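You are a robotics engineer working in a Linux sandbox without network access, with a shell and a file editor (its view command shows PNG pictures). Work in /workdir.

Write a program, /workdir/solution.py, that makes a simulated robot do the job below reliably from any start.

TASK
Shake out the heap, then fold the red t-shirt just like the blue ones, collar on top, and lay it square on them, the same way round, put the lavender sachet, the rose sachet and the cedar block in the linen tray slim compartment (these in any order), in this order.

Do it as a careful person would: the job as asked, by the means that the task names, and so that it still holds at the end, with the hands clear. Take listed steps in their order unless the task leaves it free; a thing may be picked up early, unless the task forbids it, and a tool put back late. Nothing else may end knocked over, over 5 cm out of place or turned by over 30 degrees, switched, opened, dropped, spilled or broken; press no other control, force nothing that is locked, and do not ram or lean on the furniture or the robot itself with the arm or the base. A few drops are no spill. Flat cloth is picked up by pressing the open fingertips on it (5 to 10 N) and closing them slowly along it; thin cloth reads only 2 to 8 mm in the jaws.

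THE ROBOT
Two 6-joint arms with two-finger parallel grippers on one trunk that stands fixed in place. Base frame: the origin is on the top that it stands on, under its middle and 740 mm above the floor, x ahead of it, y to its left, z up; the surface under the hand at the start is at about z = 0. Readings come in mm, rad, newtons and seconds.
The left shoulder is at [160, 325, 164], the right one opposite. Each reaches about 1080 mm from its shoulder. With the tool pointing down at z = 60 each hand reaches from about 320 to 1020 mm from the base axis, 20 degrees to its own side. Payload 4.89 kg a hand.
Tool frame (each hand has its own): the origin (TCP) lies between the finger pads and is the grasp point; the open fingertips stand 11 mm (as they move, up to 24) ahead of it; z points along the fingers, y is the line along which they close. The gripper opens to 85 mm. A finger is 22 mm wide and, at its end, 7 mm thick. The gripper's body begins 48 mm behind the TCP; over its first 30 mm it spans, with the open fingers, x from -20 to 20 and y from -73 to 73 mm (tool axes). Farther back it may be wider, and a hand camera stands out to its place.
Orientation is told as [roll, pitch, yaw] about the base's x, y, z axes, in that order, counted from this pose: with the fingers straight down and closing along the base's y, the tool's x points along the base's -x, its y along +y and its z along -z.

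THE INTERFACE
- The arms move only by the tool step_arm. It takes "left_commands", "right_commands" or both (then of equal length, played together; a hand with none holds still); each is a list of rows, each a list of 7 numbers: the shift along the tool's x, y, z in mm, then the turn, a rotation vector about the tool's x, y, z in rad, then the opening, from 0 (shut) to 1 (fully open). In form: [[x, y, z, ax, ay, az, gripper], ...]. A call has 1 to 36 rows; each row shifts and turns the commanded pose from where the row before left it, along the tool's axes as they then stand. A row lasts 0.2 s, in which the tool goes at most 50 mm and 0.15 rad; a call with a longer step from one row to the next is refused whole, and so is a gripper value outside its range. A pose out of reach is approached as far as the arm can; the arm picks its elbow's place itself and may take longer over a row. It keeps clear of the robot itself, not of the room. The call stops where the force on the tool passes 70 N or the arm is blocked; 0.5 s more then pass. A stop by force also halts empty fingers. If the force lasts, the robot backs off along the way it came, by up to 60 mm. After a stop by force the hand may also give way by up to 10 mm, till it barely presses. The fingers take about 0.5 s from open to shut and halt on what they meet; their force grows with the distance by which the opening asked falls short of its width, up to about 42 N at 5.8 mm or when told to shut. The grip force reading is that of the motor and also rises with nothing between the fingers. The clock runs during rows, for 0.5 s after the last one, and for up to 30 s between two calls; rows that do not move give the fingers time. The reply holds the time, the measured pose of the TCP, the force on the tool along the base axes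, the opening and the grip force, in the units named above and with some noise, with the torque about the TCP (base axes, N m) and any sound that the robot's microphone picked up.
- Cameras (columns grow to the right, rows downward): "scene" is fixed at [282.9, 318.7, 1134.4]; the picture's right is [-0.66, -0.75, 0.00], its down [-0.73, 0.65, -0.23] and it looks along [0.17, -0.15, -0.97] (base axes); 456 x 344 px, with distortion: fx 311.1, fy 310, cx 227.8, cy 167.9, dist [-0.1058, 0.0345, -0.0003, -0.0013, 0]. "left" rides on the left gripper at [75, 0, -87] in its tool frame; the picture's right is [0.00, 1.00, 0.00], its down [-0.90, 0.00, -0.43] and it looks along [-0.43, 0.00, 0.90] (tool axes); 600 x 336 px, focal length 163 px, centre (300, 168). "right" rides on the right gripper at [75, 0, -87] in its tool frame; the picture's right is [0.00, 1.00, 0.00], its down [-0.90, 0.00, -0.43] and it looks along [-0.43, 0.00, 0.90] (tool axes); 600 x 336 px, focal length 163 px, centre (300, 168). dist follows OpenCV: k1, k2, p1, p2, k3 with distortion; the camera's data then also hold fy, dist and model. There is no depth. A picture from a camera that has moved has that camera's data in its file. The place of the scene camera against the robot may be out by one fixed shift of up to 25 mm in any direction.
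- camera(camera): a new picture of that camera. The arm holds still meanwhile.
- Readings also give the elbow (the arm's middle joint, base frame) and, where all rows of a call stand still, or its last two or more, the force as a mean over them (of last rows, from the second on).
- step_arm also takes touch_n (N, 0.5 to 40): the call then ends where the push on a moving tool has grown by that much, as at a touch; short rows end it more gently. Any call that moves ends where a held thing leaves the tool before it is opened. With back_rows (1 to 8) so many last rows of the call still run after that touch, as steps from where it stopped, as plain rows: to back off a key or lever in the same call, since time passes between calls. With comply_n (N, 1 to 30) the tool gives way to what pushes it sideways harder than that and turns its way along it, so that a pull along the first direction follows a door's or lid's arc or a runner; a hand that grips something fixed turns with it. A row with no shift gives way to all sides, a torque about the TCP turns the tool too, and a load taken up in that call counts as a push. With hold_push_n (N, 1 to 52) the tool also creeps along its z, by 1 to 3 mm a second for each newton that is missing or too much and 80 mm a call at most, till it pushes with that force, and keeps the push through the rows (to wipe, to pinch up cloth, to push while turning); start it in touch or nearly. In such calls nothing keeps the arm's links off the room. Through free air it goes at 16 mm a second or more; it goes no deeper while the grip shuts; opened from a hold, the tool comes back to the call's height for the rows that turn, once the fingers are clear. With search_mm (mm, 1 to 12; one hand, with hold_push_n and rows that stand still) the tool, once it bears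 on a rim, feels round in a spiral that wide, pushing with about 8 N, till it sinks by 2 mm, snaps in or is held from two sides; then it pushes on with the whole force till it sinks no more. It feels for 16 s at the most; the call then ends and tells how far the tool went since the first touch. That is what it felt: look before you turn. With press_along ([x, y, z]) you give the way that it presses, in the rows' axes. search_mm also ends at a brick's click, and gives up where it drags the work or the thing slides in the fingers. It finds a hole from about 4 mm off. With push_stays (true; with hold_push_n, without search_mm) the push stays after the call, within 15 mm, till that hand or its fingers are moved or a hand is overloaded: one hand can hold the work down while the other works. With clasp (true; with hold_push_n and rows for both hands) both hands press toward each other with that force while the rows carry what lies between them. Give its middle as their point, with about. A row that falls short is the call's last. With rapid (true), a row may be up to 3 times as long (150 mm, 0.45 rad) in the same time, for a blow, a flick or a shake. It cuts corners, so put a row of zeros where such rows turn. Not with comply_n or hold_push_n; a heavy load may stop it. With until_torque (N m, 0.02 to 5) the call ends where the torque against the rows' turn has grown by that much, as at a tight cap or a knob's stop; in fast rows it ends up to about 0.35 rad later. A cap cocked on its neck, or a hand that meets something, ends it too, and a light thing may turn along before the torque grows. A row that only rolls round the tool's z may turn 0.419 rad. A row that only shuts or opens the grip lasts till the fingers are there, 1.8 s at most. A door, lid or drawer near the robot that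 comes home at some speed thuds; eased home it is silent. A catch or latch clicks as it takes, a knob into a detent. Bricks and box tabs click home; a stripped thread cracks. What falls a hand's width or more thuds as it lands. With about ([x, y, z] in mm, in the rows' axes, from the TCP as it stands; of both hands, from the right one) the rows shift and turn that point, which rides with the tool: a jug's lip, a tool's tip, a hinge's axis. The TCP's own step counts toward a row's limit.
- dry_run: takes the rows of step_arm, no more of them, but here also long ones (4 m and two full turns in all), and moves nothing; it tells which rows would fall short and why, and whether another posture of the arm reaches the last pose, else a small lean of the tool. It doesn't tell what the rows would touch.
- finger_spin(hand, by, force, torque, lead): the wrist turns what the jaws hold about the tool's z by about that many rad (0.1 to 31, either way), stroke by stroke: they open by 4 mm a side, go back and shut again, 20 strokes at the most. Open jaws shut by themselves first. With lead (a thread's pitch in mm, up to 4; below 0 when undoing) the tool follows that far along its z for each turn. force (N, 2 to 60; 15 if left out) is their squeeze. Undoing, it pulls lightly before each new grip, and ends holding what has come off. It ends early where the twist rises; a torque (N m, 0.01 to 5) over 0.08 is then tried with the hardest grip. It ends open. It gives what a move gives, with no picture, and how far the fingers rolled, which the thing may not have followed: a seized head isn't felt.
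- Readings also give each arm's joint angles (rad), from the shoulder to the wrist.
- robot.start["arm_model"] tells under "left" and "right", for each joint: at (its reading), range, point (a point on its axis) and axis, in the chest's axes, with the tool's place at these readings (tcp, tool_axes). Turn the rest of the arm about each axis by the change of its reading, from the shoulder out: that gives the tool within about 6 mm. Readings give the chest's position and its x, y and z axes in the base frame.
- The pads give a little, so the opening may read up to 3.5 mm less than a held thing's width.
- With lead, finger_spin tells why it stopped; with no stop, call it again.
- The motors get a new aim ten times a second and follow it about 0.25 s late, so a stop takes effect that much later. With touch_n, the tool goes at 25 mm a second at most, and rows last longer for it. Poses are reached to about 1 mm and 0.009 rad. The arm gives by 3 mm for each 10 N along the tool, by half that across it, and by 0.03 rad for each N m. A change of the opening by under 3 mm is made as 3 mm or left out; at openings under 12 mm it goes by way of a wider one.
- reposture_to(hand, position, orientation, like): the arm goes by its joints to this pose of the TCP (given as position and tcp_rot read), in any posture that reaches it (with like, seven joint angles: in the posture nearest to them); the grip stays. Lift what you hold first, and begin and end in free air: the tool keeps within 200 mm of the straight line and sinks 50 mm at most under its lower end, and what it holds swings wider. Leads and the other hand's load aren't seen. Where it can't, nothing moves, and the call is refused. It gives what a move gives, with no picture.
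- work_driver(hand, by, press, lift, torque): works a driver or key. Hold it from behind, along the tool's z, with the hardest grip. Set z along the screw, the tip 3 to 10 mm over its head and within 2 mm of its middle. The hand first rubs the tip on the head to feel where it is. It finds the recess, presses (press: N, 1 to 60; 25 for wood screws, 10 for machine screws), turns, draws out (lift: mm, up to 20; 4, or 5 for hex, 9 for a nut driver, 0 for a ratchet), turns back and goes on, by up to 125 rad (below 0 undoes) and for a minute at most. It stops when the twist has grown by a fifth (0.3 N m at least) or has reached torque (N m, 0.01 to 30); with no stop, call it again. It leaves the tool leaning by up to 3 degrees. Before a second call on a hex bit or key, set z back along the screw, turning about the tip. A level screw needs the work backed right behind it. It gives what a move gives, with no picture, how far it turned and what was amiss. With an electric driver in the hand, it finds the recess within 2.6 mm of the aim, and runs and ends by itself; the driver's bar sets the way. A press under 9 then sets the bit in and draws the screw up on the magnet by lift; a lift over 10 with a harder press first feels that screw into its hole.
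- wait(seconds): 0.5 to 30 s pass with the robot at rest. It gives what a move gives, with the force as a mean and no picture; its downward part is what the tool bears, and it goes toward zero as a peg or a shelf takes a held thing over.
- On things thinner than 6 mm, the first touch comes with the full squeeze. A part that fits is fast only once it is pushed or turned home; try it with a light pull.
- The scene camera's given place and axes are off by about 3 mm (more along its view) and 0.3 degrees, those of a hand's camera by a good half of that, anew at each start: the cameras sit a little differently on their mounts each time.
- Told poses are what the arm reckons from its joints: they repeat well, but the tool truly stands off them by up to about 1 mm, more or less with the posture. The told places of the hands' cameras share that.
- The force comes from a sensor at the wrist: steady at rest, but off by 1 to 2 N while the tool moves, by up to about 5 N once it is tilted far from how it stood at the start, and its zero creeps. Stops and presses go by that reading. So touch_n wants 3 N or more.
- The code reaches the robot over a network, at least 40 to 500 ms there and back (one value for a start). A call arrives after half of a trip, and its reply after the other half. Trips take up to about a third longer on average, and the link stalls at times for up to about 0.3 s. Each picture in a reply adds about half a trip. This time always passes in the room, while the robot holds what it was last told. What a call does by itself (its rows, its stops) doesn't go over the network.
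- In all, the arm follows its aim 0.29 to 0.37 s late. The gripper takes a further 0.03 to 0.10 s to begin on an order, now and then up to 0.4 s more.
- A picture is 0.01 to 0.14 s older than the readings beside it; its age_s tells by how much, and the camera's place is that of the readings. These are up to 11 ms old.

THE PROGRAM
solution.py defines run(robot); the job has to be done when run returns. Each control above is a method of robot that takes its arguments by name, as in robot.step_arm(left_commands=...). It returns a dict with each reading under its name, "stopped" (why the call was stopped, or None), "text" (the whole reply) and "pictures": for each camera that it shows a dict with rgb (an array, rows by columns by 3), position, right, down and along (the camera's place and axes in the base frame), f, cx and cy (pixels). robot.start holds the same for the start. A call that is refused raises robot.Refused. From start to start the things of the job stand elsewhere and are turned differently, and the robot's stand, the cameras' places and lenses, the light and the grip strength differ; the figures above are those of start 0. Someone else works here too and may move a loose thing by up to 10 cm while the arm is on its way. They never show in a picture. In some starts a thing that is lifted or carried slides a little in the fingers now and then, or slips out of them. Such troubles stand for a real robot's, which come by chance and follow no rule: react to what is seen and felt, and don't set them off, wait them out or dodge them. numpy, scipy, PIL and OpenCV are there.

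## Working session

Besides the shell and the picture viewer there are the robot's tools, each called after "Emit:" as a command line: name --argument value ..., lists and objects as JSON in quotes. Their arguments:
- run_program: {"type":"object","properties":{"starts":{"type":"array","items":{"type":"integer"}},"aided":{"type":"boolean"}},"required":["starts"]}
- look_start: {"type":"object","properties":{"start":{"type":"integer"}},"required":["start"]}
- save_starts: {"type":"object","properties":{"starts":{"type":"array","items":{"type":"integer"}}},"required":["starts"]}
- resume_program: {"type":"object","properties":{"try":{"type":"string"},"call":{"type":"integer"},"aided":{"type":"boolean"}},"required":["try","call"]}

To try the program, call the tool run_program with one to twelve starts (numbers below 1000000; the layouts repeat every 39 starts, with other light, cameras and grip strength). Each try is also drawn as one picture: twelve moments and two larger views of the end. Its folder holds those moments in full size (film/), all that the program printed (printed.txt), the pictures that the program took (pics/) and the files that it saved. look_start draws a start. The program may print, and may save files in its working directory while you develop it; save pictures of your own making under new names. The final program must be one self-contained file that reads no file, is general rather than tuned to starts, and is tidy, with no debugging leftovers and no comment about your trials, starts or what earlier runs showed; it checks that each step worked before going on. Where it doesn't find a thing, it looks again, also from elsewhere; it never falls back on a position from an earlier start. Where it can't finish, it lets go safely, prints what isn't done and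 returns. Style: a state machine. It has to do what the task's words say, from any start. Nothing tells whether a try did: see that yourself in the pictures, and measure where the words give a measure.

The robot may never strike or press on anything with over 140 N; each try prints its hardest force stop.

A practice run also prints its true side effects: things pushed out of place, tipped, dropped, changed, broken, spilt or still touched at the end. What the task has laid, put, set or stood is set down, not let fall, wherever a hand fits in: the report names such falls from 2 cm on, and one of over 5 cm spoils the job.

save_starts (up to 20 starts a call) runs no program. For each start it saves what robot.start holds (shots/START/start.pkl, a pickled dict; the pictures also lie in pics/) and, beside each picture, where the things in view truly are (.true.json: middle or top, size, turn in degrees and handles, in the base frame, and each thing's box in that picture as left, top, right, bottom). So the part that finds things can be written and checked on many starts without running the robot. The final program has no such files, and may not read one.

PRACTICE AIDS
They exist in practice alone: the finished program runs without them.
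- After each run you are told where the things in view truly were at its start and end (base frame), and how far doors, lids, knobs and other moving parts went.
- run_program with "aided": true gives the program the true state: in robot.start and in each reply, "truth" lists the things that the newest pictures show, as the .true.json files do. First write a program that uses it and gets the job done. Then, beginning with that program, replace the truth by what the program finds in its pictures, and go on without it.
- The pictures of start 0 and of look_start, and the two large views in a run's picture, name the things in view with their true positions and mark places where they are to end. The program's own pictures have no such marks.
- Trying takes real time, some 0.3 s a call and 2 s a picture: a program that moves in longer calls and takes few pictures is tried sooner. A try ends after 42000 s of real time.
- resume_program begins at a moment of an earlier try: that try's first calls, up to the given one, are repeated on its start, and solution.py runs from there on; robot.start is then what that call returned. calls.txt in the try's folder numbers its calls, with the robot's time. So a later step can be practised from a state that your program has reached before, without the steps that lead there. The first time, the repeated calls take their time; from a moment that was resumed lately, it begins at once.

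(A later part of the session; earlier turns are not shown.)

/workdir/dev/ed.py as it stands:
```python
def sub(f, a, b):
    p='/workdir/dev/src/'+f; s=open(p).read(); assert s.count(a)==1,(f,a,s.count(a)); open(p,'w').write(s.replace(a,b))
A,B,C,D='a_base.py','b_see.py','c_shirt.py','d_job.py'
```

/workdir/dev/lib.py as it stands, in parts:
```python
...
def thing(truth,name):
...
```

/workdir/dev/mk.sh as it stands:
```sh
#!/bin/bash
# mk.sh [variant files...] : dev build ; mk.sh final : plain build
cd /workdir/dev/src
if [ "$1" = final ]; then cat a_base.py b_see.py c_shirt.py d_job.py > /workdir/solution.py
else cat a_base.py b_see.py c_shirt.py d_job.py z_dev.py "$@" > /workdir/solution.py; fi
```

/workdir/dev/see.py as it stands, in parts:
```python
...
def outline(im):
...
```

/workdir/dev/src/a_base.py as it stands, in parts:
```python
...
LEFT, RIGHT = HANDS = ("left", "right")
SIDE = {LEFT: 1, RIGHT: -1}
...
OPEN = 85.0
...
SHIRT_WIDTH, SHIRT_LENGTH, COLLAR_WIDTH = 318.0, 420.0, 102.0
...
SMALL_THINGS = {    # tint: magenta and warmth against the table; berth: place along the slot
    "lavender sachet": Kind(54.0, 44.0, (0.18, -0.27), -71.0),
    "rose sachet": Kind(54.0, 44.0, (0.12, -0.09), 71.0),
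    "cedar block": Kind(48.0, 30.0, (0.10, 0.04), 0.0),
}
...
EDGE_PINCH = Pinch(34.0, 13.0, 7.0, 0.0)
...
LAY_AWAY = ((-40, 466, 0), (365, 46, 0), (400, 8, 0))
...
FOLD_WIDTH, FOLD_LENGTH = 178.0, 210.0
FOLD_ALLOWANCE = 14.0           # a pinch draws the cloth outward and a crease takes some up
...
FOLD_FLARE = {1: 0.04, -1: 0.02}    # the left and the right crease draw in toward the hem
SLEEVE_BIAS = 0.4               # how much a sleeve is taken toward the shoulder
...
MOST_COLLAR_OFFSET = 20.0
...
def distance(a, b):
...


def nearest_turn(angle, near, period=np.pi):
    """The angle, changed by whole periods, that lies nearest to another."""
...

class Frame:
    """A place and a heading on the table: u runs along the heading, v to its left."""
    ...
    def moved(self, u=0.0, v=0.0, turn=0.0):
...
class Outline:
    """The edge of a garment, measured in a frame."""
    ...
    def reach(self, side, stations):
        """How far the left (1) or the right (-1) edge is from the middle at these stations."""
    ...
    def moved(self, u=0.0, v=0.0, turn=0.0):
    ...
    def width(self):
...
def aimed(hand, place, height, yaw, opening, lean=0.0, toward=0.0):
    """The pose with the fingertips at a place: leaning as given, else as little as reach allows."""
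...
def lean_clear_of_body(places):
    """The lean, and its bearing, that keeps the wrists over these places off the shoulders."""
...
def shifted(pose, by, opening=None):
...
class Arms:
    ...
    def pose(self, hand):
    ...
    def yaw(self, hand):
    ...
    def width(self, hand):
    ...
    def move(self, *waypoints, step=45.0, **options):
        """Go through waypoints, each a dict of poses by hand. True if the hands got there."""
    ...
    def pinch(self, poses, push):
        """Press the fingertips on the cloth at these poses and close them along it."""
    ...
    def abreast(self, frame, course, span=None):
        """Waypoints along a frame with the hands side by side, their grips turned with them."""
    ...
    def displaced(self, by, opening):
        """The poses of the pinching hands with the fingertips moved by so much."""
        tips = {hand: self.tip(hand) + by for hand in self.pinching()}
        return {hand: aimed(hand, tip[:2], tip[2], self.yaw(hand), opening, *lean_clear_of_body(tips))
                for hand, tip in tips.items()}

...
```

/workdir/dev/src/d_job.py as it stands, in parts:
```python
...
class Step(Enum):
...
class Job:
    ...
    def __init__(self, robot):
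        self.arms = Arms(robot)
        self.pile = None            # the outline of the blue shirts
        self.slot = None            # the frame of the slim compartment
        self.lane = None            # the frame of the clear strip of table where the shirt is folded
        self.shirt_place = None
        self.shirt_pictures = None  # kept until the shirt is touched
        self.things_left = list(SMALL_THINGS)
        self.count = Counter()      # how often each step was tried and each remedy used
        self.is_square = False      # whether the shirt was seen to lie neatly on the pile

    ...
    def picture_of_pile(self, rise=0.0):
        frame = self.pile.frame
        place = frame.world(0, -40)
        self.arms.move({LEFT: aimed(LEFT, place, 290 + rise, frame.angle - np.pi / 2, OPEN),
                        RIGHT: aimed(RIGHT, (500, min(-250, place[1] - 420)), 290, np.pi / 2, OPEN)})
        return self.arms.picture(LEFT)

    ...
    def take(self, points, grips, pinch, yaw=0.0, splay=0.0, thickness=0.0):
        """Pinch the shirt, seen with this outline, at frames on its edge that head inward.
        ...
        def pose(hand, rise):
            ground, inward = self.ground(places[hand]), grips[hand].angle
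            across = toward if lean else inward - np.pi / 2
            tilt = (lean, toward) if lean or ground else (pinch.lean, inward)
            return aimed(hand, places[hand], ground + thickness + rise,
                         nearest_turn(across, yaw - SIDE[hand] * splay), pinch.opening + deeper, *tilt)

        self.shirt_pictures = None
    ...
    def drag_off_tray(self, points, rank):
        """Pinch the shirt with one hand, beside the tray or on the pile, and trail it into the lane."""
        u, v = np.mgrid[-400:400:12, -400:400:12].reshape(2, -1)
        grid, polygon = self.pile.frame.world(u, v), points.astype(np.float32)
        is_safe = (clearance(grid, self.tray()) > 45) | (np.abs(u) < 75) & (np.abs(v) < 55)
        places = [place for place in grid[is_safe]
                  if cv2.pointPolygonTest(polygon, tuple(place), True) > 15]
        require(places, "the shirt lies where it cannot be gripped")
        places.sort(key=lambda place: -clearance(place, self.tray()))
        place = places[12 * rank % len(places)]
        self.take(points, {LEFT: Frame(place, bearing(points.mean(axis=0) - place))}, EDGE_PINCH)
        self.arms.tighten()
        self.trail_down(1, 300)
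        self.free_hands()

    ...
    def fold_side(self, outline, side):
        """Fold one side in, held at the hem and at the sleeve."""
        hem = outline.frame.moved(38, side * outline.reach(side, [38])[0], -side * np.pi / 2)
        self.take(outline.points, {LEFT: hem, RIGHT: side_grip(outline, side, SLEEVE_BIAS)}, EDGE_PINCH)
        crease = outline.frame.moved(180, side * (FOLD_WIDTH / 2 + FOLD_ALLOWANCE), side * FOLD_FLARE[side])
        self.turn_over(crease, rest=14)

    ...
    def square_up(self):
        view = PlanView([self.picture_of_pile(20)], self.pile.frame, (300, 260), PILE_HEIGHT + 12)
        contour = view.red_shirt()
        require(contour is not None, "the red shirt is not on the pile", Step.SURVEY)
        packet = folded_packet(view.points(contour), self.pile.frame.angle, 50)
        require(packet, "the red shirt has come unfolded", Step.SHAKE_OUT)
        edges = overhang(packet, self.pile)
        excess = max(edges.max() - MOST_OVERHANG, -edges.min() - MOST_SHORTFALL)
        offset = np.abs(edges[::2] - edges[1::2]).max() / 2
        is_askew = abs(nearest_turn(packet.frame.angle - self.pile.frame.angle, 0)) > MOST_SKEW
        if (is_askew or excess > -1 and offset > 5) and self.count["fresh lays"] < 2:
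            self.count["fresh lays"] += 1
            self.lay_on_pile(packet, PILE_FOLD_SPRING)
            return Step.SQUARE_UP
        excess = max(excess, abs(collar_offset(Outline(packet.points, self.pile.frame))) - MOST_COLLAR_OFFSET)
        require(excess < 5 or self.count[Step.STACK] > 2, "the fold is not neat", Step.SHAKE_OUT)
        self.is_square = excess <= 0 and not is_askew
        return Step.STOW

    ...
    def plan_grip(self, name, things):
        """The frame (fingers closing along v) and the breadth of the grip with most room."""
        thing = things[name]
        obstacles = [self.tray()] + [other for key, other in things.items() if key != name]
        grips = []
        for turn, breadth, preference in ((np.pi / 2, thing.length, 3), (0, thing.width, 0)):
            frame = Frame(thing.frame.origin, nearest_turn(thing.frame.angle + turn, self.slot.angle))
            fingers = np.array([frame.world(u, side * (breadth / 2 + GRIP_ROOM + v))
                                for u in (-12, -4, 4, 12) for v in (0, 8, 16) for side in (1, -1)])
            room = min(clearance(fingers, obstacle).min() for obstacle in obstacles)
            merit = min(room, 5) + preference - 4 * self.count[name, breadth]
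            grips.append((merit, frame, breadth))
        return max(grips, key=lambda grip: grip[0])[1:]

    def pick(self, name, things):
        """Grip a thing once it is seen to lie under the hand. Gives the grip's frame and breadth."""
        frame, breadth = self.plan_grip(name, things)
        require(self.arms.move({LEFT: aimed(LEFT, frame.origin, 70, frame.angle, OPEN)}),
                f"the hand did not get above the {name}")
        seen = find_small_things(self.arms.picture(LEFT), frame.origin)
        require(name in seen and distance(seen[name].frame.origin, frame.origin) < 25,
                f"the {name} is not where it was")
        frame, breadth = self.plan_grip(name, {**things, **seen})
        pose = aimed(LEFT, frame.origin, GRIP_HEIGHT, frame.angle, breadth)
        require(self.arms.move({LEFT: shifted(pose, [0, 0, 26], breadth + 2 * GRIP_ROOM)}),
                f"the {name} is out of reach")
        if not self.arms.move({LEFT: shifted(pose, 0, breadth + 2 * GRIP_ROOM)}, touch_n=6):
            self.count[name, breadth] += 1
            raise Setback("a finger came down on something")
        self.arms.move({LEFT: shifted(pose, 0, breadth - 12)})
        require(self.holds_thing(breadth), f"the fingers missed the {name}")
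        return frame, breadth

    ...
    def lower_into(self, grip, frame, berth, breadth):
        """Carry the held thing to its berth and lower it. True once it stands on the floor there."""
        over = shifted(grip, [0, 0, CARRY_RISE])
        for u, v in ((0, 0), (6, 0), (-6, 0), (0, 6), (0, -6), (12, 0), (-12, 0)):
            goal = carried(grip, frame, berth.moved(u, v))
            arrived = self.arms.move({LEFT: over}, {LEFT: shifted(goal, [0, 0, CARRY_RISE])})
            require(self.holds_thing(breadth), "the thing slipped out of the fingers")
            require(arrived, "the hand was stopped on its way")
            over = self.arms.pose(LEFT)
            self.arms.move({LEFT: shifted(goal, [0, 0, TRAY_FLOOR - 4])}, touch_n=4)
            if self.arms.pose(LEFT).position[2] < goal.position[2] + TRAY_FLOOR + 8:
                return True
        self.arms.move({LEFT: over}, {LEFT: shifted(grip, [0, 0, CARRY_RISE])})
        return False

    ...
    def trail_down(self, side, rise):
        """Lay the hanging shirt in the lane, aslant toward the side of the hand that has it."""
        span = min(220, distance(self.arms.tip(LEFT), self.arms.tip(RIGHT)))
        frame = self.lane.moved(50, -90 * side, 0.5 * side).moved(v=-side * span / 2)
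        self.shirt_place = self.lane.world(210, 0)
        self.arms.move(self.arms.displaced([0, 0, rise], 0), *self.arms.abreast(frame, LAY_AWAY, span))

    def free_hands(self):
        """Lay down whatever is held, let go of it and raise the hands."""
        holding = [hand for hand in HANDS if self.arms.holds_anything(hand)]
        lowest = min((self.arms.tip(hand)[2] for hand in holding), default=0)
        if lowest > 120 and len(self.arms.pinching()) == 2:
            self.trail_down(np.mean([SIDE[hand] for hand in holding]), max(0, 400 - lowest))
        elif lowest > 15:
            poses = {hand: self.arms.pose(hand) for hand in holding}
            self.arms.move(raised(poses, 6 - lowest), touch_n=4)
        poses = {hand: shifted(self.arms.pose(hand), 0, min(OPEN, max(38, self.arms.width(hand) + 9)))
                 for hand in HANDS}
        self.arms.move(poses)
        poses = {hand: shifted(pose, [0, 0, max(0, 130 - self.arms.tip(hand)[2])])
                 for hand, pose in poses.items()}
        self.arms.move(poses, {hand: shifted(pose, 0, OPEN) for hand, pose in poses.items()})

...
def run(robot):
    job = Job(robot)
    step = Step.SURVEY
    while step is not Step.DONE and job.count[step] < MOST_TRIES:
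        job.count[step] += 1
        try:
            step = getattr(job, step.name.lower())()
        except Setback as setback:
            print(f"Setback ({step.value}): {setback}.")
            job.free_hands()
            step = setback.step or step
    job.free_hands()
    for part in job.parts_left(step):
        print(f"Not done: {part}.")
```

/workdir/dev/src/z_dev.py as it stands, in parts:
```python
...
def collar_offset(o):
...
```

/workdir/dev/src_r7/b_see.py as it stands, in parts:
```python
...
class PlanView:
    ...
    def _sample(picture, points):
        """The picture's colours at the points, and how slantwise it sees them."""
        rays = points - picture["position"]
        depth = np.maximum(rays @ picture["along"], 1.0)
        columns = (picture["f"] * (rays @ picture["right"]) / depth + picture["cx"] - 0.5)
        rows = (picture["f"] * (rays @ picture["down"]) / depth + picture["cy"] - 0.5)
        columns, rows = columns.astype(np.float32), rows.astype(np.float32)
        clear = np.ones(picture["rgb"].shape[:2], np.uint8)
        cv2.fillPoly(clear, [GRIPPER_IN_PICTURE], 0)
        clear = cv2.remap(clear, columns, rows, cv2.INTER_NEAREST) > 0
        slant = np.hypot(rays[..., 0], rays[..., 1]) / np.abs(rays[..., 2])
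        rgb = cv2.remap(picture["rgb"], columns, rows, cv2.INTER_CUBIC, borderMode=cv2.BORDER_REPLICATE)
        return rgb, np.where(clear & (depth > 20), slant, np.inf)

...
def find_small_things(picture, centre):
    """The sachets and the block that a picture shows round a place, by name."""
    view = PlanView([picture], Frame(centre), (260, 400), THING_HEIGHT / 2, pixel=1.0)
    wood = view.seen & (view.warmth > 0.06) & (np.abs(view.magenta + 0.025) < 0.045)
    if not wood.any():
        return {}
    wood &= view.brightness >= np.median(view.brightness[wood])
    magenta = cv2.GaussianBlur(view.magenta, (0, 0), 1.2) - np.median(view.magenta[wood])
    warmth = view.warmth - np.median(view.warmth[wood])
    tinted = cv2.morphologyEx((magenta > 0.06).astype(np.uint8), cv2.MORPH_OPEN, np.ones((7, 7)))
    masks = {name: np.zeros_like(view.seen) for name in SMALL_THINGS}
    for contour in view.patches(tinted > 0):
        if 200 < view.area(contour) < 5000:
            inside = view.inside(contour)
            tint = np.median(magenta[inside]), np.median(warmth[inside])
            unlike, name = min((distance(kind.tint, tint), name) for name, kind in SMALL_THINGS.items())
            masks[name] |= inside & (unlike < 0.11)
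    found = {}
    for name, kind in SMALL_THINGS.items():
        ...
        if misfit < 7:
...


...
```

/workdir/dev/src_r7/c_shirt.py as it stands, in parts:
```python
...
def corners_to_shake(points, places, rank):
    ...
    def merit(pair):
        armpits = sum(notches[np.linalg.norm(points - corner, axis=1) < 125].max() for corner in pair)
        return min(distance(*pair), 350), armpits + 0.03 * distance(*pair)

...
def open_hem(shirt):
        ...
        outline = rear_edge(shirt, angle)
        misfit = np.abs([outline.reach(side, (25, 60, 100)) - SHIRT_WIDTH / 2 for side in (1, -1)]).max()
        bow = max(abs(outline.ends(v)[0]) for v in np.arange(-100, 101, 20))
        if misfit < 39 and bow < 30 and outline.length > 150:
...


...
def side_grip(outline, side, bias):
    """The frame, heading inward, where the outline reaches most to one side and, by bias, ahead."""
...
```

```bash
cd /workdir/dev; python3 - <<'E'
from ed import *
sub(A,'''        return {hand: aimed(hand, tip[:2], tip[2], self.yaw(hand), opening, *lean_clear_of_body(tips))
                for hand, tip in tips.items()}''','''        return {hand: aimed(hand, tip[:2], tip[2], self.yaw(hand), opening,
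                            *lean_clear_of_body(tips)) for hand, tip in tips.items()}''')
sub(B,'''cv2.INTER_CUBIC, borderMode=cv2.BORDER_REPLICATE)''','''cv2.INTER_CUBIC,
                        borderMode=cv2.BORDER_REPLICATE)''')
sub(B,'''min((distance(kind.tint, tint), name) for name, kind in SMALL_THINGS.items())''','''min((distance(kind.tint, tint), name)
                               for name, kind in SMALL_THINGS.items())''')
sub(C,'''.max() for corner in pair)''','''.max()
                      for corner in pair)''')
sub(C,'''        misfit = np.abs([outline.reach(side, (25, 60, 100)) - SHIRT_WIDTH / 2 for side in (1, -1)]).max()
''','''        half_widths = np.array([outline.reach(side, (25, 60, 100)) for side in (1, -1)])
        misfit = np.abs(half_widths - SHIRT_WIDTH / 2).max()
''')
sub(D,'# the frame of the clear strip of table where the shirt is folded','# the frame of the clear strip of table to fold on')
sub(D,'''        self.arms.move({LEFT: aimed(LEFT, place, 290 + rise, frame.angle - np.pi / 2, OPEN),
                        RIGHT: aimed(RIGHT, (500, min(-250, place[1] - 420)), 290, np.pi / 2, OPEN)})
''','''        aside = (500, min(-250, place[1] - 420))
        self.arms.move({LEFT: aimed(LEFT, place, 290 + rise, frame.angle - np.pi / 2, OPEN),
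                        RIGHT: aimed(RIGHT, aside, 290, np.pi / 2, OPEN)})
''')
sub(D,'''                         nearest_turn(across, yaw - SIDE[hand] * splay), pinch.opening + deeper, *tilt)''','''                         nearest_turn(across, yaw - SIDE[hand] * splay),
                         pinch.opening + deeper, *tilt)''')
sub(D,'''"""Pinch the shirt with one hand, beside the tray or on the pile, and trail it into the lane."""''','''"""Pinch the shirt beside the tray or on the pile and trail it into the lane."""''')
sub(D,'''        self.take(outline.points, {LEFT: hem, RIGHT: side_grip(outline, side, SLEEVE_BIAS)}, EDGE_PINCH)
        crease = outline.frame.moved(180, side * (FOLD_WIDTH / 2 + FOLD_ALLOWANCE), side * FOLD_FLARE[side])
''','''        sleeve = side_grip(outline, side, SLEEVE_BIAS)
        self.take(outline.points, {LEFT: hem, RIGHT: sleeve}, EDGE_PINCH)
        crease = outline.frame.moved(180, side * (FOLD_WIDTH / 2 + FOLD_ALLOWANCE),
                                     side * FOLD_FLARE[side])
''')
sub(D,'''        excess = max(excess, abs(collar_offset(Outline(packet.points, self.pile.frame))) - MOST_COLLAR_OFFSET)
''','''        collar = collar_offset(Outline(packet.points, self.pile.frame))
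        excess = max(excess, abs(collar) - MOST_COLLAR_OFFSET)
''')
sub(D,'''            frame = Frame(thing.frame.origin, nearest_turn(thing.frame.angle + turn, self.slot.angle))
''','''            angle = nearest_turn(thing.frame.angle + turn, self.slot.angle)
            frame = Frame(thing.frame.origin, angle)
''')
sub(D,'''"""Grip a thing once it is seen to lie under the hand. Gives the grip's frame and breadth."""''','''"""Grip a thing once it is seen under the hand. Gives the grip's frame and breadth."""''')
sub(D,'''"""Carry the held thing to its berth and lower it. True once it stands on the floor there."""''','''"""Carry the held thing to its berth and lower it. True once it stands there."""''')
sub(D,'''        self.arms.move(self.arms.displaced([0, 0, rise], 0), *self.arms.abreast(frame, LAY_AWAY, span))
''','''        self.arms.move(self.arms.displaced([0, 0, rise], 0),
                       *self.arms.abreast(frame, LAY_AWAY, span))
''')
sub(D,'''        poses = {hand: shifted(self.arms.pose(hand), 0, min(OPEN, max(38, self.arms.width(hand) + 9)))
                 for hand in HANDS}
''','''        poses = {hand: shifted(self.arms.pose(hand), 0, np.clip(self.arms.width(hand) + 9, 38, OPEN))
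                 for hand in HANDS}
'''.replace('np.clip(self.arms.width(hand) + 9, 38, OPEN))\n                 for hand in HANDS}','\n                               np.clip(self.arms.width(hand) + 9, 38, OPEN)) for hand in HANDS}').replace('0, \n','0,\n'))
sub(D,'''    step = Step.SURVEY
    while''','''    actions = {
        Step.SURVEY: job.survey,
        Step.SHAKE_OUT: job.shake_out,
        Step.TURN_FACE_DOWN: job.turn_face_down,
        Step.SPREAD: job.spread,
        Step.FOLD_RIGHT: job.fold_right,
        Step.FOLD_LEFT: job.fold_left,
        Step.FOLD_HEM: job.fold_hem,
        Step.STACK: job.stack,
        Step.SQUARE_UP: job.square_up,
        Step.STOW: job.stow,
    }
    step = Step.SURVEY
    while''')
sub(D,'step = getattr(job, step.name.lower())()','step = actions[step]()')
E
./mk.sh x_none.py; cd /workdir; awk 'length>100{print FNR": "length}' dev/src/[abcd]_*.py; sed -n 1,60p dev/m8.py; (time timeout 500 python3 dev/m8.py 0 3) 2>&1 | tail -20
```

```text
import sys;sys.path.insert(0,'/workdir/dev');from mock import *
rect=lambda a,b,c,d:np.array([(a,c),(b,c),(b,d),(a,d)],float)
for st in map(int,sys.argv[1:]):
    G=load(st);F=G['Frame'];shape=[None,54]
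    m=Mock(st,lambda m:([(shape[0],shape[1],(170,70,70))],m.T));j=G['Job'](m)
    p=[q for q in m.T if q['name']=='folded blue t-shirt' and q['centre'][2]>30];P=F(p[0]['centre'],np.radians(p[0]['yaw']-90)) if p else F((424,268),-.1)
    j.pile=G['Outline'](rect(-9,9,-9,9),P);ly=min(-140,P.world(np.array([-150,215]),-130)[:,1].min()-280);j.lane=F((360,ly))
    def rep(name,f):
        n=len(m.trace)
        try:r=f()
        except G['Setback'] as e:r=e
        T=m.trace[n:];sp=lambda q:G['reach_to_spare'](q[0],G['Pose'](q[1],q[2],0));w=min(T,key=sp)
        def j6(q):
            d=(q[1]-242*q[2][:,2]-G['SHOULDER_AXIS'][q[0]])[:2];th=np.arctan2(d[1],d[0])+G['SIDE'][q[0]]*np.arcsin(min(1,134/np.hypot(*d)));return abs(G['nearest_turn'](np.arctan2(q[2][1,1],q[2][0,1])-np.pi/2-th,0,2*np.pi))
        rad=min(np.hypot(*(q[1]-242*q[2][:,2]-G['SHOULDER_AXIS'][q[0]])[:2]) for q in T)
        print(st,name,r,'spare',round(sp(w)),w[0],w[1].round(),'j6 %.0f'%np.degrees(max(map(j6,T))),'wrist r',round(rad),'end',[j.arms.tip(h).round().tolist() for h in('left','right')])
    for nm,r,z in(('pile',rect(-110,110,-95,95),54),('near',rect(-250,-30,-95,95),40),('right',rect(-110,110,-230,-40),30)):
        shape[:]=P.world(*r.T),z;j.shirt_place=shape[0].mean(0);j.shirt_pictures=None;rep(nm,j.shake_out)
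    t=m.T[0];oc=np.array(t['own_corners'])[2:,:2];Hh=F(oc.mean(0),G['bearing'](oc[1]-oc[0]));shape[:]=Hh.world(*np.array([(-122,0),(-80,-70),(50,-85),(122,0),(90,50),(-70,60)]).T),5
    j.shirt_place=shape[0].mean(0);j.shirt_pictures=None;j.arms.travel({'left':G['aimed']('left',(480,300),439,0,85),'right':G['aimed']('right',(410,-100),439,0,85)});rep('heap',j.shake_out)
0 pile Step.SHAKE_OUT spare 14 left [ 373. -246.  490.] j6 132 wrist r 359 end [[761.0, -38.0, 141.0], [867.0, -231.0, 130.0]]
0 near Step.SHAKE_OUT spare 14 left [ 373. -246.  490.] j6 121 wrist r 266 end [[761.0, -38.0, 141.0], [867.0, -231.0, 130.0]]
0 right Step.SHAKE_OUT spare 14 left [ 373. -246.  490.] j6 126 wrist r 420 end [[761.0, -38.0, 141.0], [867.0, -231.0, 130.0]]
0 heap Step.SPREAD spare 81 left [805.  70. 109.] j6 88 wrist r 269 end [[805.0, 70.0, 98.0], [805.0, -350.0, 98.0]]
3 pile Step.SHAKE_OUT spare 13 right [421. 440. 330.] j6 142 wrist r 325 end [[761.0, -38.0, 141.0], [867.0, -231.0, 130.0]]
3 near Step.SHAKE_OUT spare 10 right [339. 450. 330.] j6 153 wrist r 240 end [[761.0, -38.0, 141.0], [867.0, -231.0, 130.0]]
3 right Step.SHAKE_OUT spare 14 left [ 373. -246.  490.] j6 128 wrist r 300 end [[761.0, -38.0, 141.0], [867.0, -231.0, 130.0]]
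3 heap Step.SPREAD spare 81 left [805.  70. 109.] j6 112 wrist r 269 end [[805.0, 70.0, 98.0], [805.0, -350.0, 98.0]]

real	0m2.092s
user	0m2.060s
sys	0m0.235s
```

```bash
cd /workdir; dev/mk.sh final; cp solution.py dev/final_a.py; python3 -c "import solution; print('ok')"
```

```text
ok
```

Emit:
run_program --starts '[210,211,212,213,214,215,216,217,218,219,220,221]'

```text
start 210: the program ran to its end; ended at 209 s after 117 calls; force stops 0; side effects: none; picture: runs/019_start210/film.png
truly, at the start (base frame, mm): red t-shirt middle [317.0, -114.0, 32.0], its own corners (two of the hem, then the upper outer ends) [[387.0, -77.0, 1.0], [325.0, -114.0, 1.0], [231.0, -44.0, 1.0], [399.0, -161.0, 1.0]], the middle of its top edge [231.0, -128.0, 5.0], 20% lying open; lavender sachet middle [757.0, 210.0, 10.0], turned 95.0 degrees; linen tray slim compartment top [548.0, 289.0, 6.0], turned 108.0 degrees; rose sachet middle [670.0, 317.0, 10.0], turned 100.0 degrees; cedar block middle [741.0, 400.0, 10.0], turned 76.0 degrees; folded blue t-shirt middle [380.0, 229.0, 37.0], turned 109.0 degrees; linen tray middle [416.0, 246.0, 11.0], turned 108.0 degrees
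truly, at the end (base frame, mm): red t-shirt middle [386.0, 232.0, 62.0], its own corners (two of the hem, then the upper outer ends) [[320.0, 166.0, 70.0], [288.0, 223.0, 57.0], [333.0, 281.0, 69.0], [382.0, 197.0, 56.0]], the middle of its top edge [287.0, 188.0, 57.0], 25% lying open; lavender sachet middle [571.0, 217.0, 16.0], turned 108.0 degrees; linen tray slim compartment top [548.0, 289.0, 6.0], turned 108.0 degrees; rose sachet middle [527.0, 351.0, 16.0], turned 109.0 degrees; cedar block middle [546.0, 285.0, 16.0], turned 108.0 degrees; folded blue t-shirt middle [380.0, 229.0, 37.0], turned 109.0 degrees; linen tray middle [416.0, 246.0, 11.0], turned 108.0 degrees; folded blue t-shirt middle [378.0, 235.0, 16.0], turned 107.0 degrees

start 211: the program ran to its end; ended at 256 s after 118 calls; force stops 0; side effects: none; picture: runs/019_start211/film.png
truly, at the start (base frame, mm): red t-shirt middle [407.0, -14.0, 32.0], its own corners (two of the hem, then the upper outer ends) [[485.0, -2.0, 1.0], [414.0, -16.0, 1.0], [349.0, 81.0, 1.0], [468.0, -85.0, 1.0]], the middle of its top edge [321.0, 2.0, 5.0], 20% lying open; lavender sachet middle [810.0, 286.0, 10.0], turned -135.0 degrees; linen tray slim compartment top [655.0, 266.0, 6.0], turned 79.0 degrees; rose sachet middle [790.0, 406.0, 10.0], turned 103.0 degrees; cedar block middle [801.0, 478.0, 10.0], turned 94.0 degrees; folded blue t-shirt middle [479.0, 296.0, 37.0], turned 80.0 degrees; folded blue t-shirt middle [482.0, 308.0, 16.0], turned 77.0 degrees; linen tray middle [518.0, 293.0, 11.0], turned 79.0 degrees
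truly, at the end (base frame, mm): red t-shirt middle [493.0, 288.0, 62.0], its own corners (two of the hem, then the upper outer ends) [[393.0, 257.0, 54.0], [410.0, 332.0, 53.0], [459.0, 358.0, 69.0], [465.0, 206.0, 67.0]], the middle of its top edge [381.0, 303.0, 50.0], 27% lying open; lavender sachet middle [640.0, 194.0, 16.0], turned -100.0 degrees; linen tray slim compartment top [655.0, 266.0, 6.0], turned 79.0 degrees; rose sachet middle [667.0, 333.0, 16.0], turned 169.0 degrees; cedar block middle [655.0, 264.0, 16.0], turned 79.0 degrees; folded blue t-shirt middle [479.0, 296.0, 37.0], turned 80.0 degrees; linen tray middle [518.0, 293.0, 11.0], turned 79.0 degrees; folded blue t-shirt middle [482.0, 308.0, 16.0], turned 77.0 degrees

start 212: the program ran to its end; ended at 246 s after 121 calls; force stops 0; side effects: none; picture: runs/019_start212/film.png
truly, at the start (base frame, mm): red t-shirt middle [350.0, -80.0, 32.0], its own corners (two of the hem, then the upper outer ends) [[428.0, -64.0, 1.0], [358.0, -82.0, 1.0], [287.0, 11.0, 1.0], [416.0, -148.0, 1.0]], the middle of its top edge [264.0, -69.0, 5.0], 21% lying open; lavender sachet middle [674.0, 192.0, 10.0], turned -14.0 degrees; linen tray slim compartment top [552.0, 227.0, 6.0], turned 83.0 degrees; rose sachet middle [780.0, 263.0, 10.0], turned 117.0 degrees; cedar block middle [651.0, 307.0, 10.0], turned 0.0 degrees; folded blue t-shirt middle [375.0, 243.0, 37.0], turned 84.0 degrees; folded blue t-shirt middle [377.0, 257.0, 16.0], turned 82.0 degrees; linen tray middle [414.0, 243.0, 11.0], turned 83.0 degrees
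truly, at the end (base frame, mm): red t-shirt middle [383.0, 235.0, 62.0], its own corners (two of the hem, then the upper outer ends) [[299.0, 204.0, 53.0], [320.0, 276.0, 51.0], [351.0, 242.0, 53.0], [384.0, 172.0, 57.0]], the middle of its top edge [268.0, 236.0, 49.0], 27% lying open; lavender sachet middle [544.0, 153.0, 16.0], turned -97.0 degrees; linen tray slim compartment top [552.0, 227.0, 6.0], turned 83.0 degrees; rose sachet middle [560.0, 293.0, 16.0], turned 83.0 degrees; cedar block middle [552.0, 223.0, 16.0], turned -7.0 degrees; folded blue t-shirt middle [375.0, 243.0, 37.0], turned 84.0 degrees; linen tray middle [414.0, 243.0, 11.0], turned 83.0 degrees; folded blue t-shirt middle [377.0, 257.0, 16.0], turned 82.0 degrees
Setback (put the sachets and the block in the slim compartment): the rose sachet is not where it was.

start 213: the program ran to its end; ended at 215 s after 117 calls; force stops 0; side effects: none; picture: runs/019_start213/film.png
truly, at the start (base frame, mm): red t-shirt middle [310.0, -99.0, 32.0], its own corners (two of the hem, then the upper outer ends) [[389.0, -96.0, 1.0], [316.0, -103.0, 1.0], [262.0, 1.0, 1.0], [363.0, -177.0, 1.0]], the middle of its top edge [226.0, -75.0, 5.0], 21% lying open; lavender sachet middle [822.0, 197.0, 10.0], turned -148.0 degrees; linen tray slim compartment top [669.0, 196.0, 6.0], turned 72.0 degrees; rose sachet middle [812.0, 305.0, 10.0], turned 131.0 degrees; cedar block middle [800.0, 411.0, 10.0], turned -161.0 degrees; folded blue t-shirt middle [498.0, 246.0, 37.0], turned 73.0 degrees; folded blue t-shirt middle [503.0, 253.0, 16.0], turned 71.0 degrees; linen tray middle [537.0, 239.0, 11.0], turned 72.0 degrees
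truly, at the end (base frame, mm): red t-shirt middle [509.0, 245.0, 62.0], its own corners (two of the hem, then the upper outer ends) [[397.0, 233.0, 55.0], [422.0, 303.0, 56.0], [490.0, 300.0, 65.0], [522.0, 235.0, 57.0]], the middle of its top edge [398.0, 260.0, 56.0], 26% lying open; lavender sachet middle [647.0, 129.0, 16.0], turned -108.0 degrees; linen tray slim compartment top [669.0, 196.0, 6.0], turned 72.0 degrees; rose sachet middle [690.0, 263.0, 16.0], turned 72.0 degrees; cedar block middle [668.0, 197.0, 16.0], turned -108.0 degrees; folded blue t-shirt middle [498.0, 246.0, 37.0], turned 73.0 degrees; linen tray middle [537.0, 239.0, 11.0], turned 72.0 degrees; folded blue t-shirt middle [503.0, 253.0, 16.0], turned 71.0 degrees

start 214: the program ran to its end; ended at 230 s after 118 calls; force stops 0; side effects: none; picture: runs/019_start214/film.png
truly, at the start (base frame, mm): red t-shirt middle [236.0, -51.0, 32.0], its own corners (two of the hem, then the upper outer ends) [[315.0, -55.0, 1.0], [242.0, -55.0, 1.0], [198.0, 53.0, 1.0], [282.0, -133.0, 1.0]], the middle of its top edge [155.0, -19.0, 5.0], 21% lying open; lavender sachet middle [763.0, 156.0, 10.0], turned 141.0 degrees; linen tray slim compartment top [643.0, 321.0, 6.0], turned 95.0 degrees; rose sachet middle [754.0, 279.0, 10.0], turned 112.0 degrees; cedar block middle [762.0, 410.0, 10.0], turned 62.0 degrees; folded blue t-shirt middle [466.0, 299.0, 37.0], turned 97.0 degrees; folded blue t-shirt middle [464.0, 303.0, 16.0], turned 94.0 degrees; linen tray middle [504.0, 308.0, 11.0], turned 95.0 degrees
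truly, at the end (base frame, mm): red t-shirt middle [474.0, 301.0, 62.0], its own corners (two of the hem, then the upper outer ends) [[380.0, 247.0, 55.0], [392.0, 334.0, 55.0], [434.0, 340.0, 70.0], [479.0, 280.0, 56.0]], the middle of its top edge [365.0, 276.0, 49.0], 26% lying open; lavender sachet middle [649.0, 248.0, 16.0], turned 96.0 degrees; linen tray slim compartment top [643.0, 321.0, 6.0], turned 95.0 degrees; rose sachet middle [633.0, 390.0, 16.0], turned 95.0 degrees; cedar block middle [641.0, 318.0, 16.0], turned 96.0 degrees; folded blue t-shirt middle [466.0, 299.0, 37.0], turned 97.0 degrees; linen tray middle [504.0, 308.0, 11.0], turned 95.0 degrees; folded blue t-shirt middle [464.0, 303.0, 16.0], turned 94.0 degrees

start 215: the program ran to its end; ended at 226 s after 118 calls; force stops 0; side effects: none; picture: runs/019_start215/film.png
truly, at the start (base frame, mm): red t-shirt middle [451.0, -82.0, 32.0], its own corners (two of the hem, then the upper outer ends) [[527.0, -60.0, 1.0], [458.0, -84.0, 1.0], [381.0, 4.0, 1.0], [522.0, -145.0, 1.0]], the middle of its top edge [364.0, -78.0, 5.0], 20% lying open; lavender sachet middle [934.0, 157.0, 10.0], turned 82.0 degrees; linen tray slim compartment top [839.0, 263.0, 6.0], turned 90.0 degrees; rose sachet middle [934.0, 293.0, 10.0], turned 92.0 degrees; cedar block middle [932.0, 426.0, 10.0], turned 3.0 degrees; folded blue t-shirt middle [660.0, 259.0, 37.0], turned 91.0 degrees; folded blue t-shirt middle [661.0, 268.0, 16.0], turned 88.0 degrees; linen tray middle [700.0, 264.0, 11.0], turned 90.0 degrees
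truly, at the end (base frame, mm): red t-shirt middle [671.0, 260.0, 62.0], its own corners (two of the hem, then the upper outer ends) [[572.0, 210.0, 52.0], [588.0, 315.0, 52.0], [647.0, 315.0, 71.0], [675.0, 230.0, 57.0]], the middle of its top edge [553.0, 260.0, 49.0], 27% lying open; lavender sachet middle [837.0, 191.0, 16.0], turned 90.0 degrees; linen tray slim compartment top [839.0, 263.0, 6.0], turned 90.0 degrees; rose sachet middle [838.0, 334.0, 16.0], turned 90.0 degrees; cedar block middle [836.0, 262.0, 16.0], turned 90.0 degrees; folded blue t-shirt middle [660.0, 259.0, 37.0], turned 91.0 degrees; linen tray middle [700.0, 264.0, 11.0], turned 90.0 degrees; folded blue t-shirt middle [661.0, 268.0, 16.0], turned 88.0 degrees

start 216: the program ran to its end; ended at 234 s after 119 calls; force stops 0; side effects: none; picture: runs/019_start216/film.png
truly, at the start (base frame, mm): red t-shirt middle [351.0, -32.0, 32.0], its own corners (two of the hem, then the upper outer ends) [[429.0, -46.0, 1.0], [357.0, -37.0, 1.0], [326.0, 75.0, 1.0], [387.0, -120.0, 1.0]], the middle of its top edge [275.0, 9.0, 5.0], 20% lying open; lavender sachet middle [733.0, 317.0, 10.0], turned -125.0 degrees; linen tray slim compartment top [601.0, 251.0, 6.0], turned 83.0 degrees; rose sachet middle [757.0, 453.0, 10.0], turned -164.0 degrees; cedar block middle [641.0, 465.0, 10.0], turned 101.0 degrees; folded blue t-shirt middle [424.0, 268.0, 37.0], turned 84.0 degrees; folded blue t-shirt middle [426.0, 281.0, 16.0], turned 82.0 degrees; linen tray middle [463.0, 268.0, 11.0], turned 83.0 degrees
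truly, at the end (base frame, mm): red t-shirt middle [434.0, 263.0, 62.0], its own corners (two of the hem, then the upper outer ends) [[335.0, 232.0, 57.0], [342.0, 303.0, 53.0], [404.0, 313.0, 61.0], [447.0, 232.0, 56.0]], the middle of its top edge [322.0, 283.0, 49.0], 27% lying open; lavender sachet middle [591.0, 181.0, 16.0], turned -97.0 degrees; linen tray slim compartment top [601.0, 251.0, 6.0], turned 83.0 degrees; rose sachet middle [609.0, 322.0, 16.0], turned -96.0 degrees; cedar block middle [601.0, 252.0, 16.0], turned 84.0 degrees; folded blue t-shirt middle [424.0, 268.0, 37.0], turned 84.0 degrees; linen tray middle [463.0, 268.0, 11.0], turned 83.0 degrees; folded blue t-shirt middle [426.0, 281.0, 16.0], turned 82.0 degrees

start 217: the program ran to its end; ended at 235 s after 120 calls; force stops 0; side effects: none; picture: runs/019_start217/film.png
truly, at the start (base frame, mm): red t-shirt middle [284.0, -121.0, 32.0], its own corners (two of the hem, then the upper outer ends) [[363.0, -117.0, 1.0], [291.0, -125.0, 1.0], [235.0, -22.0, 1.0], [338.0, -199.0, 1.0]], the middle of its top edge [200.0, -98.0, 5.0], 21% lying open; lavender sachet middle [712.0, 229.0, 10.0], turned -174.0 degrees; linen tray slim compartment top [572.0, 215.0, 6.0], turned 76.0 degrees; rose sachet middle [749.0, 324.0, 10.0], turned 91.0 degrees; cedar block middle [772.0, 402.0, 10.0], turned 148.0 degrees; folded blue t-shirt middle [397.0, 253.0, 37.0], turned 77.0 degrees; folded blue t-shirt middle [401.0, 264.0, 16.0], turned 75.0 degrees; linen tray middle [437.0, 249.0, 11.0], turned 76.0 degrees
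truly, at the end (base frame, mm): red t-shirt middle [413.0, 251.0, 62.0], its own corners (two of the hem, then the upper outer ends) [[322.0, 229.0, 68.0], [346.0, 318.0, 59.0], [393.0, 311.0, 73.0], [414.0, 219.0, 57.0]], the middle of its top edge [310.0, 265.0, 50.0], 25% lying open; lavender sachet middle [556.0, 147.0, 16.0], turned -103.0 degrees; linen tray slim compartment top [572.0, 215.0, 6.0], turned 76.0 degrees; rose sachet middle [588.0, 286.0, 16.0], turned 77.0 degrees; cedar block middle [571.0, 216.0, 16.0], turned 76.0 degrees; folded blue t-shirt middle [398.0, 253.0, 37.0], turned 77.0 degrees; linen tray middle [437.0, 249.0, 11.0], turned 76.0 degrees; folded blue t-shirt middle [401.0, 264.0, 16.0], turned 75.0 degrees

start 218: the program ran to its end; ended at 292 s after 130 calls; force stops 0; side effects: none; picture: runs/019_start218/film.png
truly, at the start (base frame, mm): red t-shirt middle [511.0, 55.0, 32.0], its own corners (two of the hem, then the upper outer ends) [[585.0, 85.0, 1.0], [519.0, 54.0, 1.0], [432.0, 132.0, 1.0], [588.0, 0.0, 1.0]], the middle of its top edge [425.0, 49.0, 5.0], 21% lying open; lavender sachet middle [957.0, 271.0, 10.0], turned 138.0 degrees; linen tray slim compartment top [742.0, 396.0, 6.0], turned 105.0 degrees; rose sachet middle [915.0, 436.0, 10.0], turned 112.0 degrees; cedar block middle [896.0, 528.0, 10.0], turned 51.0 degrees; folded blue t-shirt middle [571.0, 346.0, 37.0], turned 106.0 degrees; folded blue t-shirt middle [569.0, 349.0, 16.0], turned 103.0 degrees; linen tray middle [607.0, 361.0, 11.0], turned 105.0 degrees
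truly, at the end (base frame, mm): red t-shirt middle [574.0, 350.0, 62.0], its own corners (two of the hem, then the upper outer ends) [[495.0, 291.0, 61.0], [465.0, 382.0, 52.0], [526.0, 396.0, 71.0], [573.0, 312.0, 56.0]], the middle of its top edge [476.0, 317.0, 52.0], 27% lying open; lavender sachet middle [759.0, 327.0, 16.0], turned 104.0 degrees; linen tray slim compartment top [742.0, 396.0, 6.0], turned 105.0 degrees; rose sachet middle [723.0, 463.0, 16.0], turned 106.0 degrees; cedar block middle [740.0, 394.0, 16.0], turned 104.0 degrees; folded blue t-shirt middle [571.0, 346.0, 37.0], turned 106.0 degrees; linen tray middle [607.0, 361.0, 11.0], turned 105.0 degrees; folded blue t-shirt middle [569.0, 349.0, 16.0], turned 103.0 degrees
Setback (put the sachets and the block in the slim compartment): the fingers missed the rose sachet.

start 219: the program ran to its end; ended at 224 s after 118 calls; force stops 0; side effects: none; picture: runs/019_start219/film.png
truly, at the start (base frame, mm): red t-shirt middle [400.0, -2.0, 32.0], its own corners (two of the hem, then the upper outer ends) [[477.0, -20.0, 1.0], [405.0, -7.0, 1.0], [379.0, 106.0, 1.0], [431.0, -91.0, 1.0]], the middle of its top edge [325.0, 43.0, 5.0], 21% lying open; lavender sachet middle [872.0, 262.0, 10.0], turned 97.0 degrees; linen tray slim compartment top [721.0, 409.0, 6.0], turned 103.0 degrees; rose sachet middle [848.0, 396.0, 10.0], turned 79.0 degrees; cedar block middle [849.0, 497.0, 10.0], turned -163.0 degrees; folded blue t-shirt middle [549.0, 363.0, 37.0], turned 104.0 degrees; folded blue t-shirt middle [546.0, 365.0, 16.0], turned 102.0 degrees; linen tray middle [586.0, 377.0, 11.0], turned 103.0 degrees
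truly, at the end (base frame, mm): red t-shirt middle [559.0, 364.0, 62.0], its own corners (two of the hem, then the upper outer ends) [[477.0, 270.0, 51.0], [467.0, 366.0, 62.0], [517.0, 400.0, 59.0], [556.0, 289.0, 68.0]], the middle of its top edge [455.0, 345.0, 50.0], 27% lying open; lavender sachet middle [738.0, 338.0, 16.0], turned 104.0 degrees; linen tray slim compartment top [721.0, 409.0, 6.0], turned 103.0 degrees; rose sachet middle [702.0, 476.0, 16.0], turned 103.0 degrees; cedar block middle [719.0, 407.0, 16.0], turned -77.0 degrees; folded blue t-shirt middle [549.0, 363.0, 37.0], turned 104.0 degrees; linen tray middle [586.0, 377.0, 11.0], turned 103.0 degrees; folded blue t-shirt middle [546.0, 365.0, 16.0], turned 102.0 degrees

start 220: the program ran to its end; ended at 217 s after 116 calls; force stops 0; side effects: none; picture: runs/019_start220/film.png
truly, at the start (base frame, mm): red t-shirt middle [301.0, -135.0, 32.0], its own corners (two of the hem, then the upper outer ends) [[375.0, -107.0, 1.0], [308.0, -136.0, 1.0], [224.0, -55.0, 1.0], [376.0, -192.0, 1.0]], the middle of its top edge [214.0, -138.0, 5.0], 21% lying open; lavender sachet middle [738.0, 182.0, 10.0], turned 40.0 degrees; linen tray slim compartment top [621.0, 208.0, 6.0], turned 85.0 degrees; rose sachet middle [739.0, 338.0, 10.0], turned -53.0 degrees; cedar block middle [689.0, 409.0, 10.0], turned 10.0 degrees; folded blue t-shirt middle [443.0, 218.0, 37.0], turned 87.0 degrees; folded blue t-shirt middle [445.0, 229.0, 16.0], turned 84.0 degrees; linen tray middle [482.0, 219.0, 11.0], turned 85.0 degrees
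truly, at the end (base frame, mm): red t-shirt middle [449.0, 210.0, 62.0], its own corners (two of the hem, then the upper outer ends) [[369.0, 150.0, 55.0], [354.0, 270.0, 52.0], [422.0, 264.0, 67.0], [455.0, 174.0, 57.0]], the middle of its top edge [342.0, 209.0, 49.0], 26% lying open; lavender sachet middle [615.0, 135.0, 16.0], turned 86.0 degrees; linen tray slim compartment top [621.0, 208.0, 6.0], turned 85.0 degrees; rose sachet middle [624.0, 278.0, 16.0], turned -94.0 degrees; cedar block middle [617.0, 207.0, 16.0], turned 86.0 degrees; folded blue t-shirt middle [443.0, 218.0, 37.0], turned 87.0 degrees; linen tray middle [482.0, 219.0, 11.0], turned 85.0 degrees; folded blue t-shirt middle [445.0, 229.0, 16.0], turned 84.0 degrees

start 221: the program ran to its end; ended at 281 s after 119 calls; force stops 0; side effects: none; picture: runs/019_start221/film.png
truly, at the start (base frame, mm): red t-shirt middle [258.0, -85.0, 32.0], its own corners (two of the hem, then the upper outer ends) [[332.0, -114.0, 1.0], [263.0, -91.0, 1.0], [255.0, 25.0, 1.0], [276.0, -178.0, 1.0]], the middle of its top edge [192.0, -30.0, 5.0], 21% lying open; lavender sachet middle [749.0, 171.0, 10.0], turned 165.0 degrees; linen tray slim compartment top [636.0, 296.0, 6.0], turned 84.0 degrees; rose sachet middle [757.0, 297.0, 10.0], turned 86.0 degrees; cedar block middle [735.0, 429.0, 10.0], turned -113.0 degrees; folded blue t-shirt middle [458.0, 310.0, 37.0], turned 85.0 degrees; folded blue t-shirt middle [460.0, 322.0, 16.0], turned 83.0 degrees; linen tray middle [497.0, 311.0, 11.0], turned 84.0 degrees
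truly, at the end (base frame, mm): red t-shirt middle [458.0, 312.0, 62.0], its own corners (two of the hem, then the upper outer ends) [[366.0, 285.0, 59.0], [378.0, 355.0, 53.0], [445.0, 350.0, 60.0], [451.0, 286.0, 59.0]], the middle of its top edge [345.0, 331.0, 47.0], 27% lying open; lavender sachet middle [629.0, 225.0, 16.0], turned 84.0 degrees; linen tray slim compartment top [636.0, 296.0, 6.0], turned 84.0 degrees; rose sachet middle [643.0, 366.0, 16.0], turned 83.0 degrees; cedar block middle [636.0, 297.0, 16.0], turned -96.0 degrees; folded blue t-shirt middle [458.0, 310.0, 37.0], turned 85.0 degrees; linen tray middle [497.0, 311.0, 11.0], turned 84.0 degrees; folded blue t-shirt middle [460.0, 322.0, 16.0], turned 83.0 degrees
```

```bash
cd /workdir; cmp solution.py dev/final_a.py && echo same; ls runs/019_start210 runs/019_start210/film; ls runs/019_start210/pics | tail -40 | tr '\n' ' '; cat runs/019_start210/printed.txt; tail -45 runs/019_start210/calls.txt | cut -c1-120
```

```text
same
runs/019_start210:
calls.txt
film
film.png
pics
printed.txt
solution.py

runs/019_start210/film:
00_0s.png
01_12s.png
02_30s.png
03_47s.png
04_66s.png
05_80s.png
06_99s.png
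07_120s.png
08_142s.png
09_160s.png
10_191s.png
11_209s.png
060_right.json 060_right.png 068_left.json 068_left.png 069_right.json 069_right.png 071_left.json 071_left.png 072_right.json 072_right.png 080_left.json 080_left.png 082_left.json 082_left.png 083_right.json 083_right.png 086_left.json 086_left.png 087_right.json 087_right.png 097_left.json 097_left.png 099_left.json 099_left.png 102_left.json 102_left.png 104_left.json 104_left.png 114_left.json 114_left.png 116_left.json 116_left.png 118_left.json 118_left.png 129_left.json 129_left.png 131_left.json 131_left.png 141_left.json 141_left.png 73 149.2 s step_arm
74 152.4 s step_arm
75 155.3 s step_arm
76 155.3 s camera
77 158.4 s step_arm
78 158.5 s camera
79 160.4 s step_arm
80 160.5 s camera
81 162.2 s step_arm
82 162.2 s camera
83 163.3 s step_arm
84 165.0 s step_arm
85 166.5 s step_arm
86 168.4 s step_arm
87 170.5 s step_arm
88 171.6 s step_arm
89 172.6 s step_arm
90 174.3 s step_arm
91 174.3 s camera
92 176.2 s step_arm
93 176.3 s camera
94 178.2 s step_arm
95 178.2 s camera
96 179.9 s step_arm
97 181.6 s step_arm
98 183.1 s step_arm
99 185.1 s step_arm
100 187.1 s step_arm
101 188.2 s step_arm
102 189.3 s step_arm
103 191.2 s step_arm
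104 191.2 s camera
105 193.9 s step_arm
106 193.9 s camera
107 195.6 s step_arm
108 197.3 s step_arm
109 198.8 s step_arm
110 200.9 s step_arm
111 203.0 s step_arm
112 204.1 s step_arm
113 205.2 s step_arm
114 206.7 s step_arm
115 206.7 s camera
116 208.0 s step_arm
117 209.1 s step_arm
```

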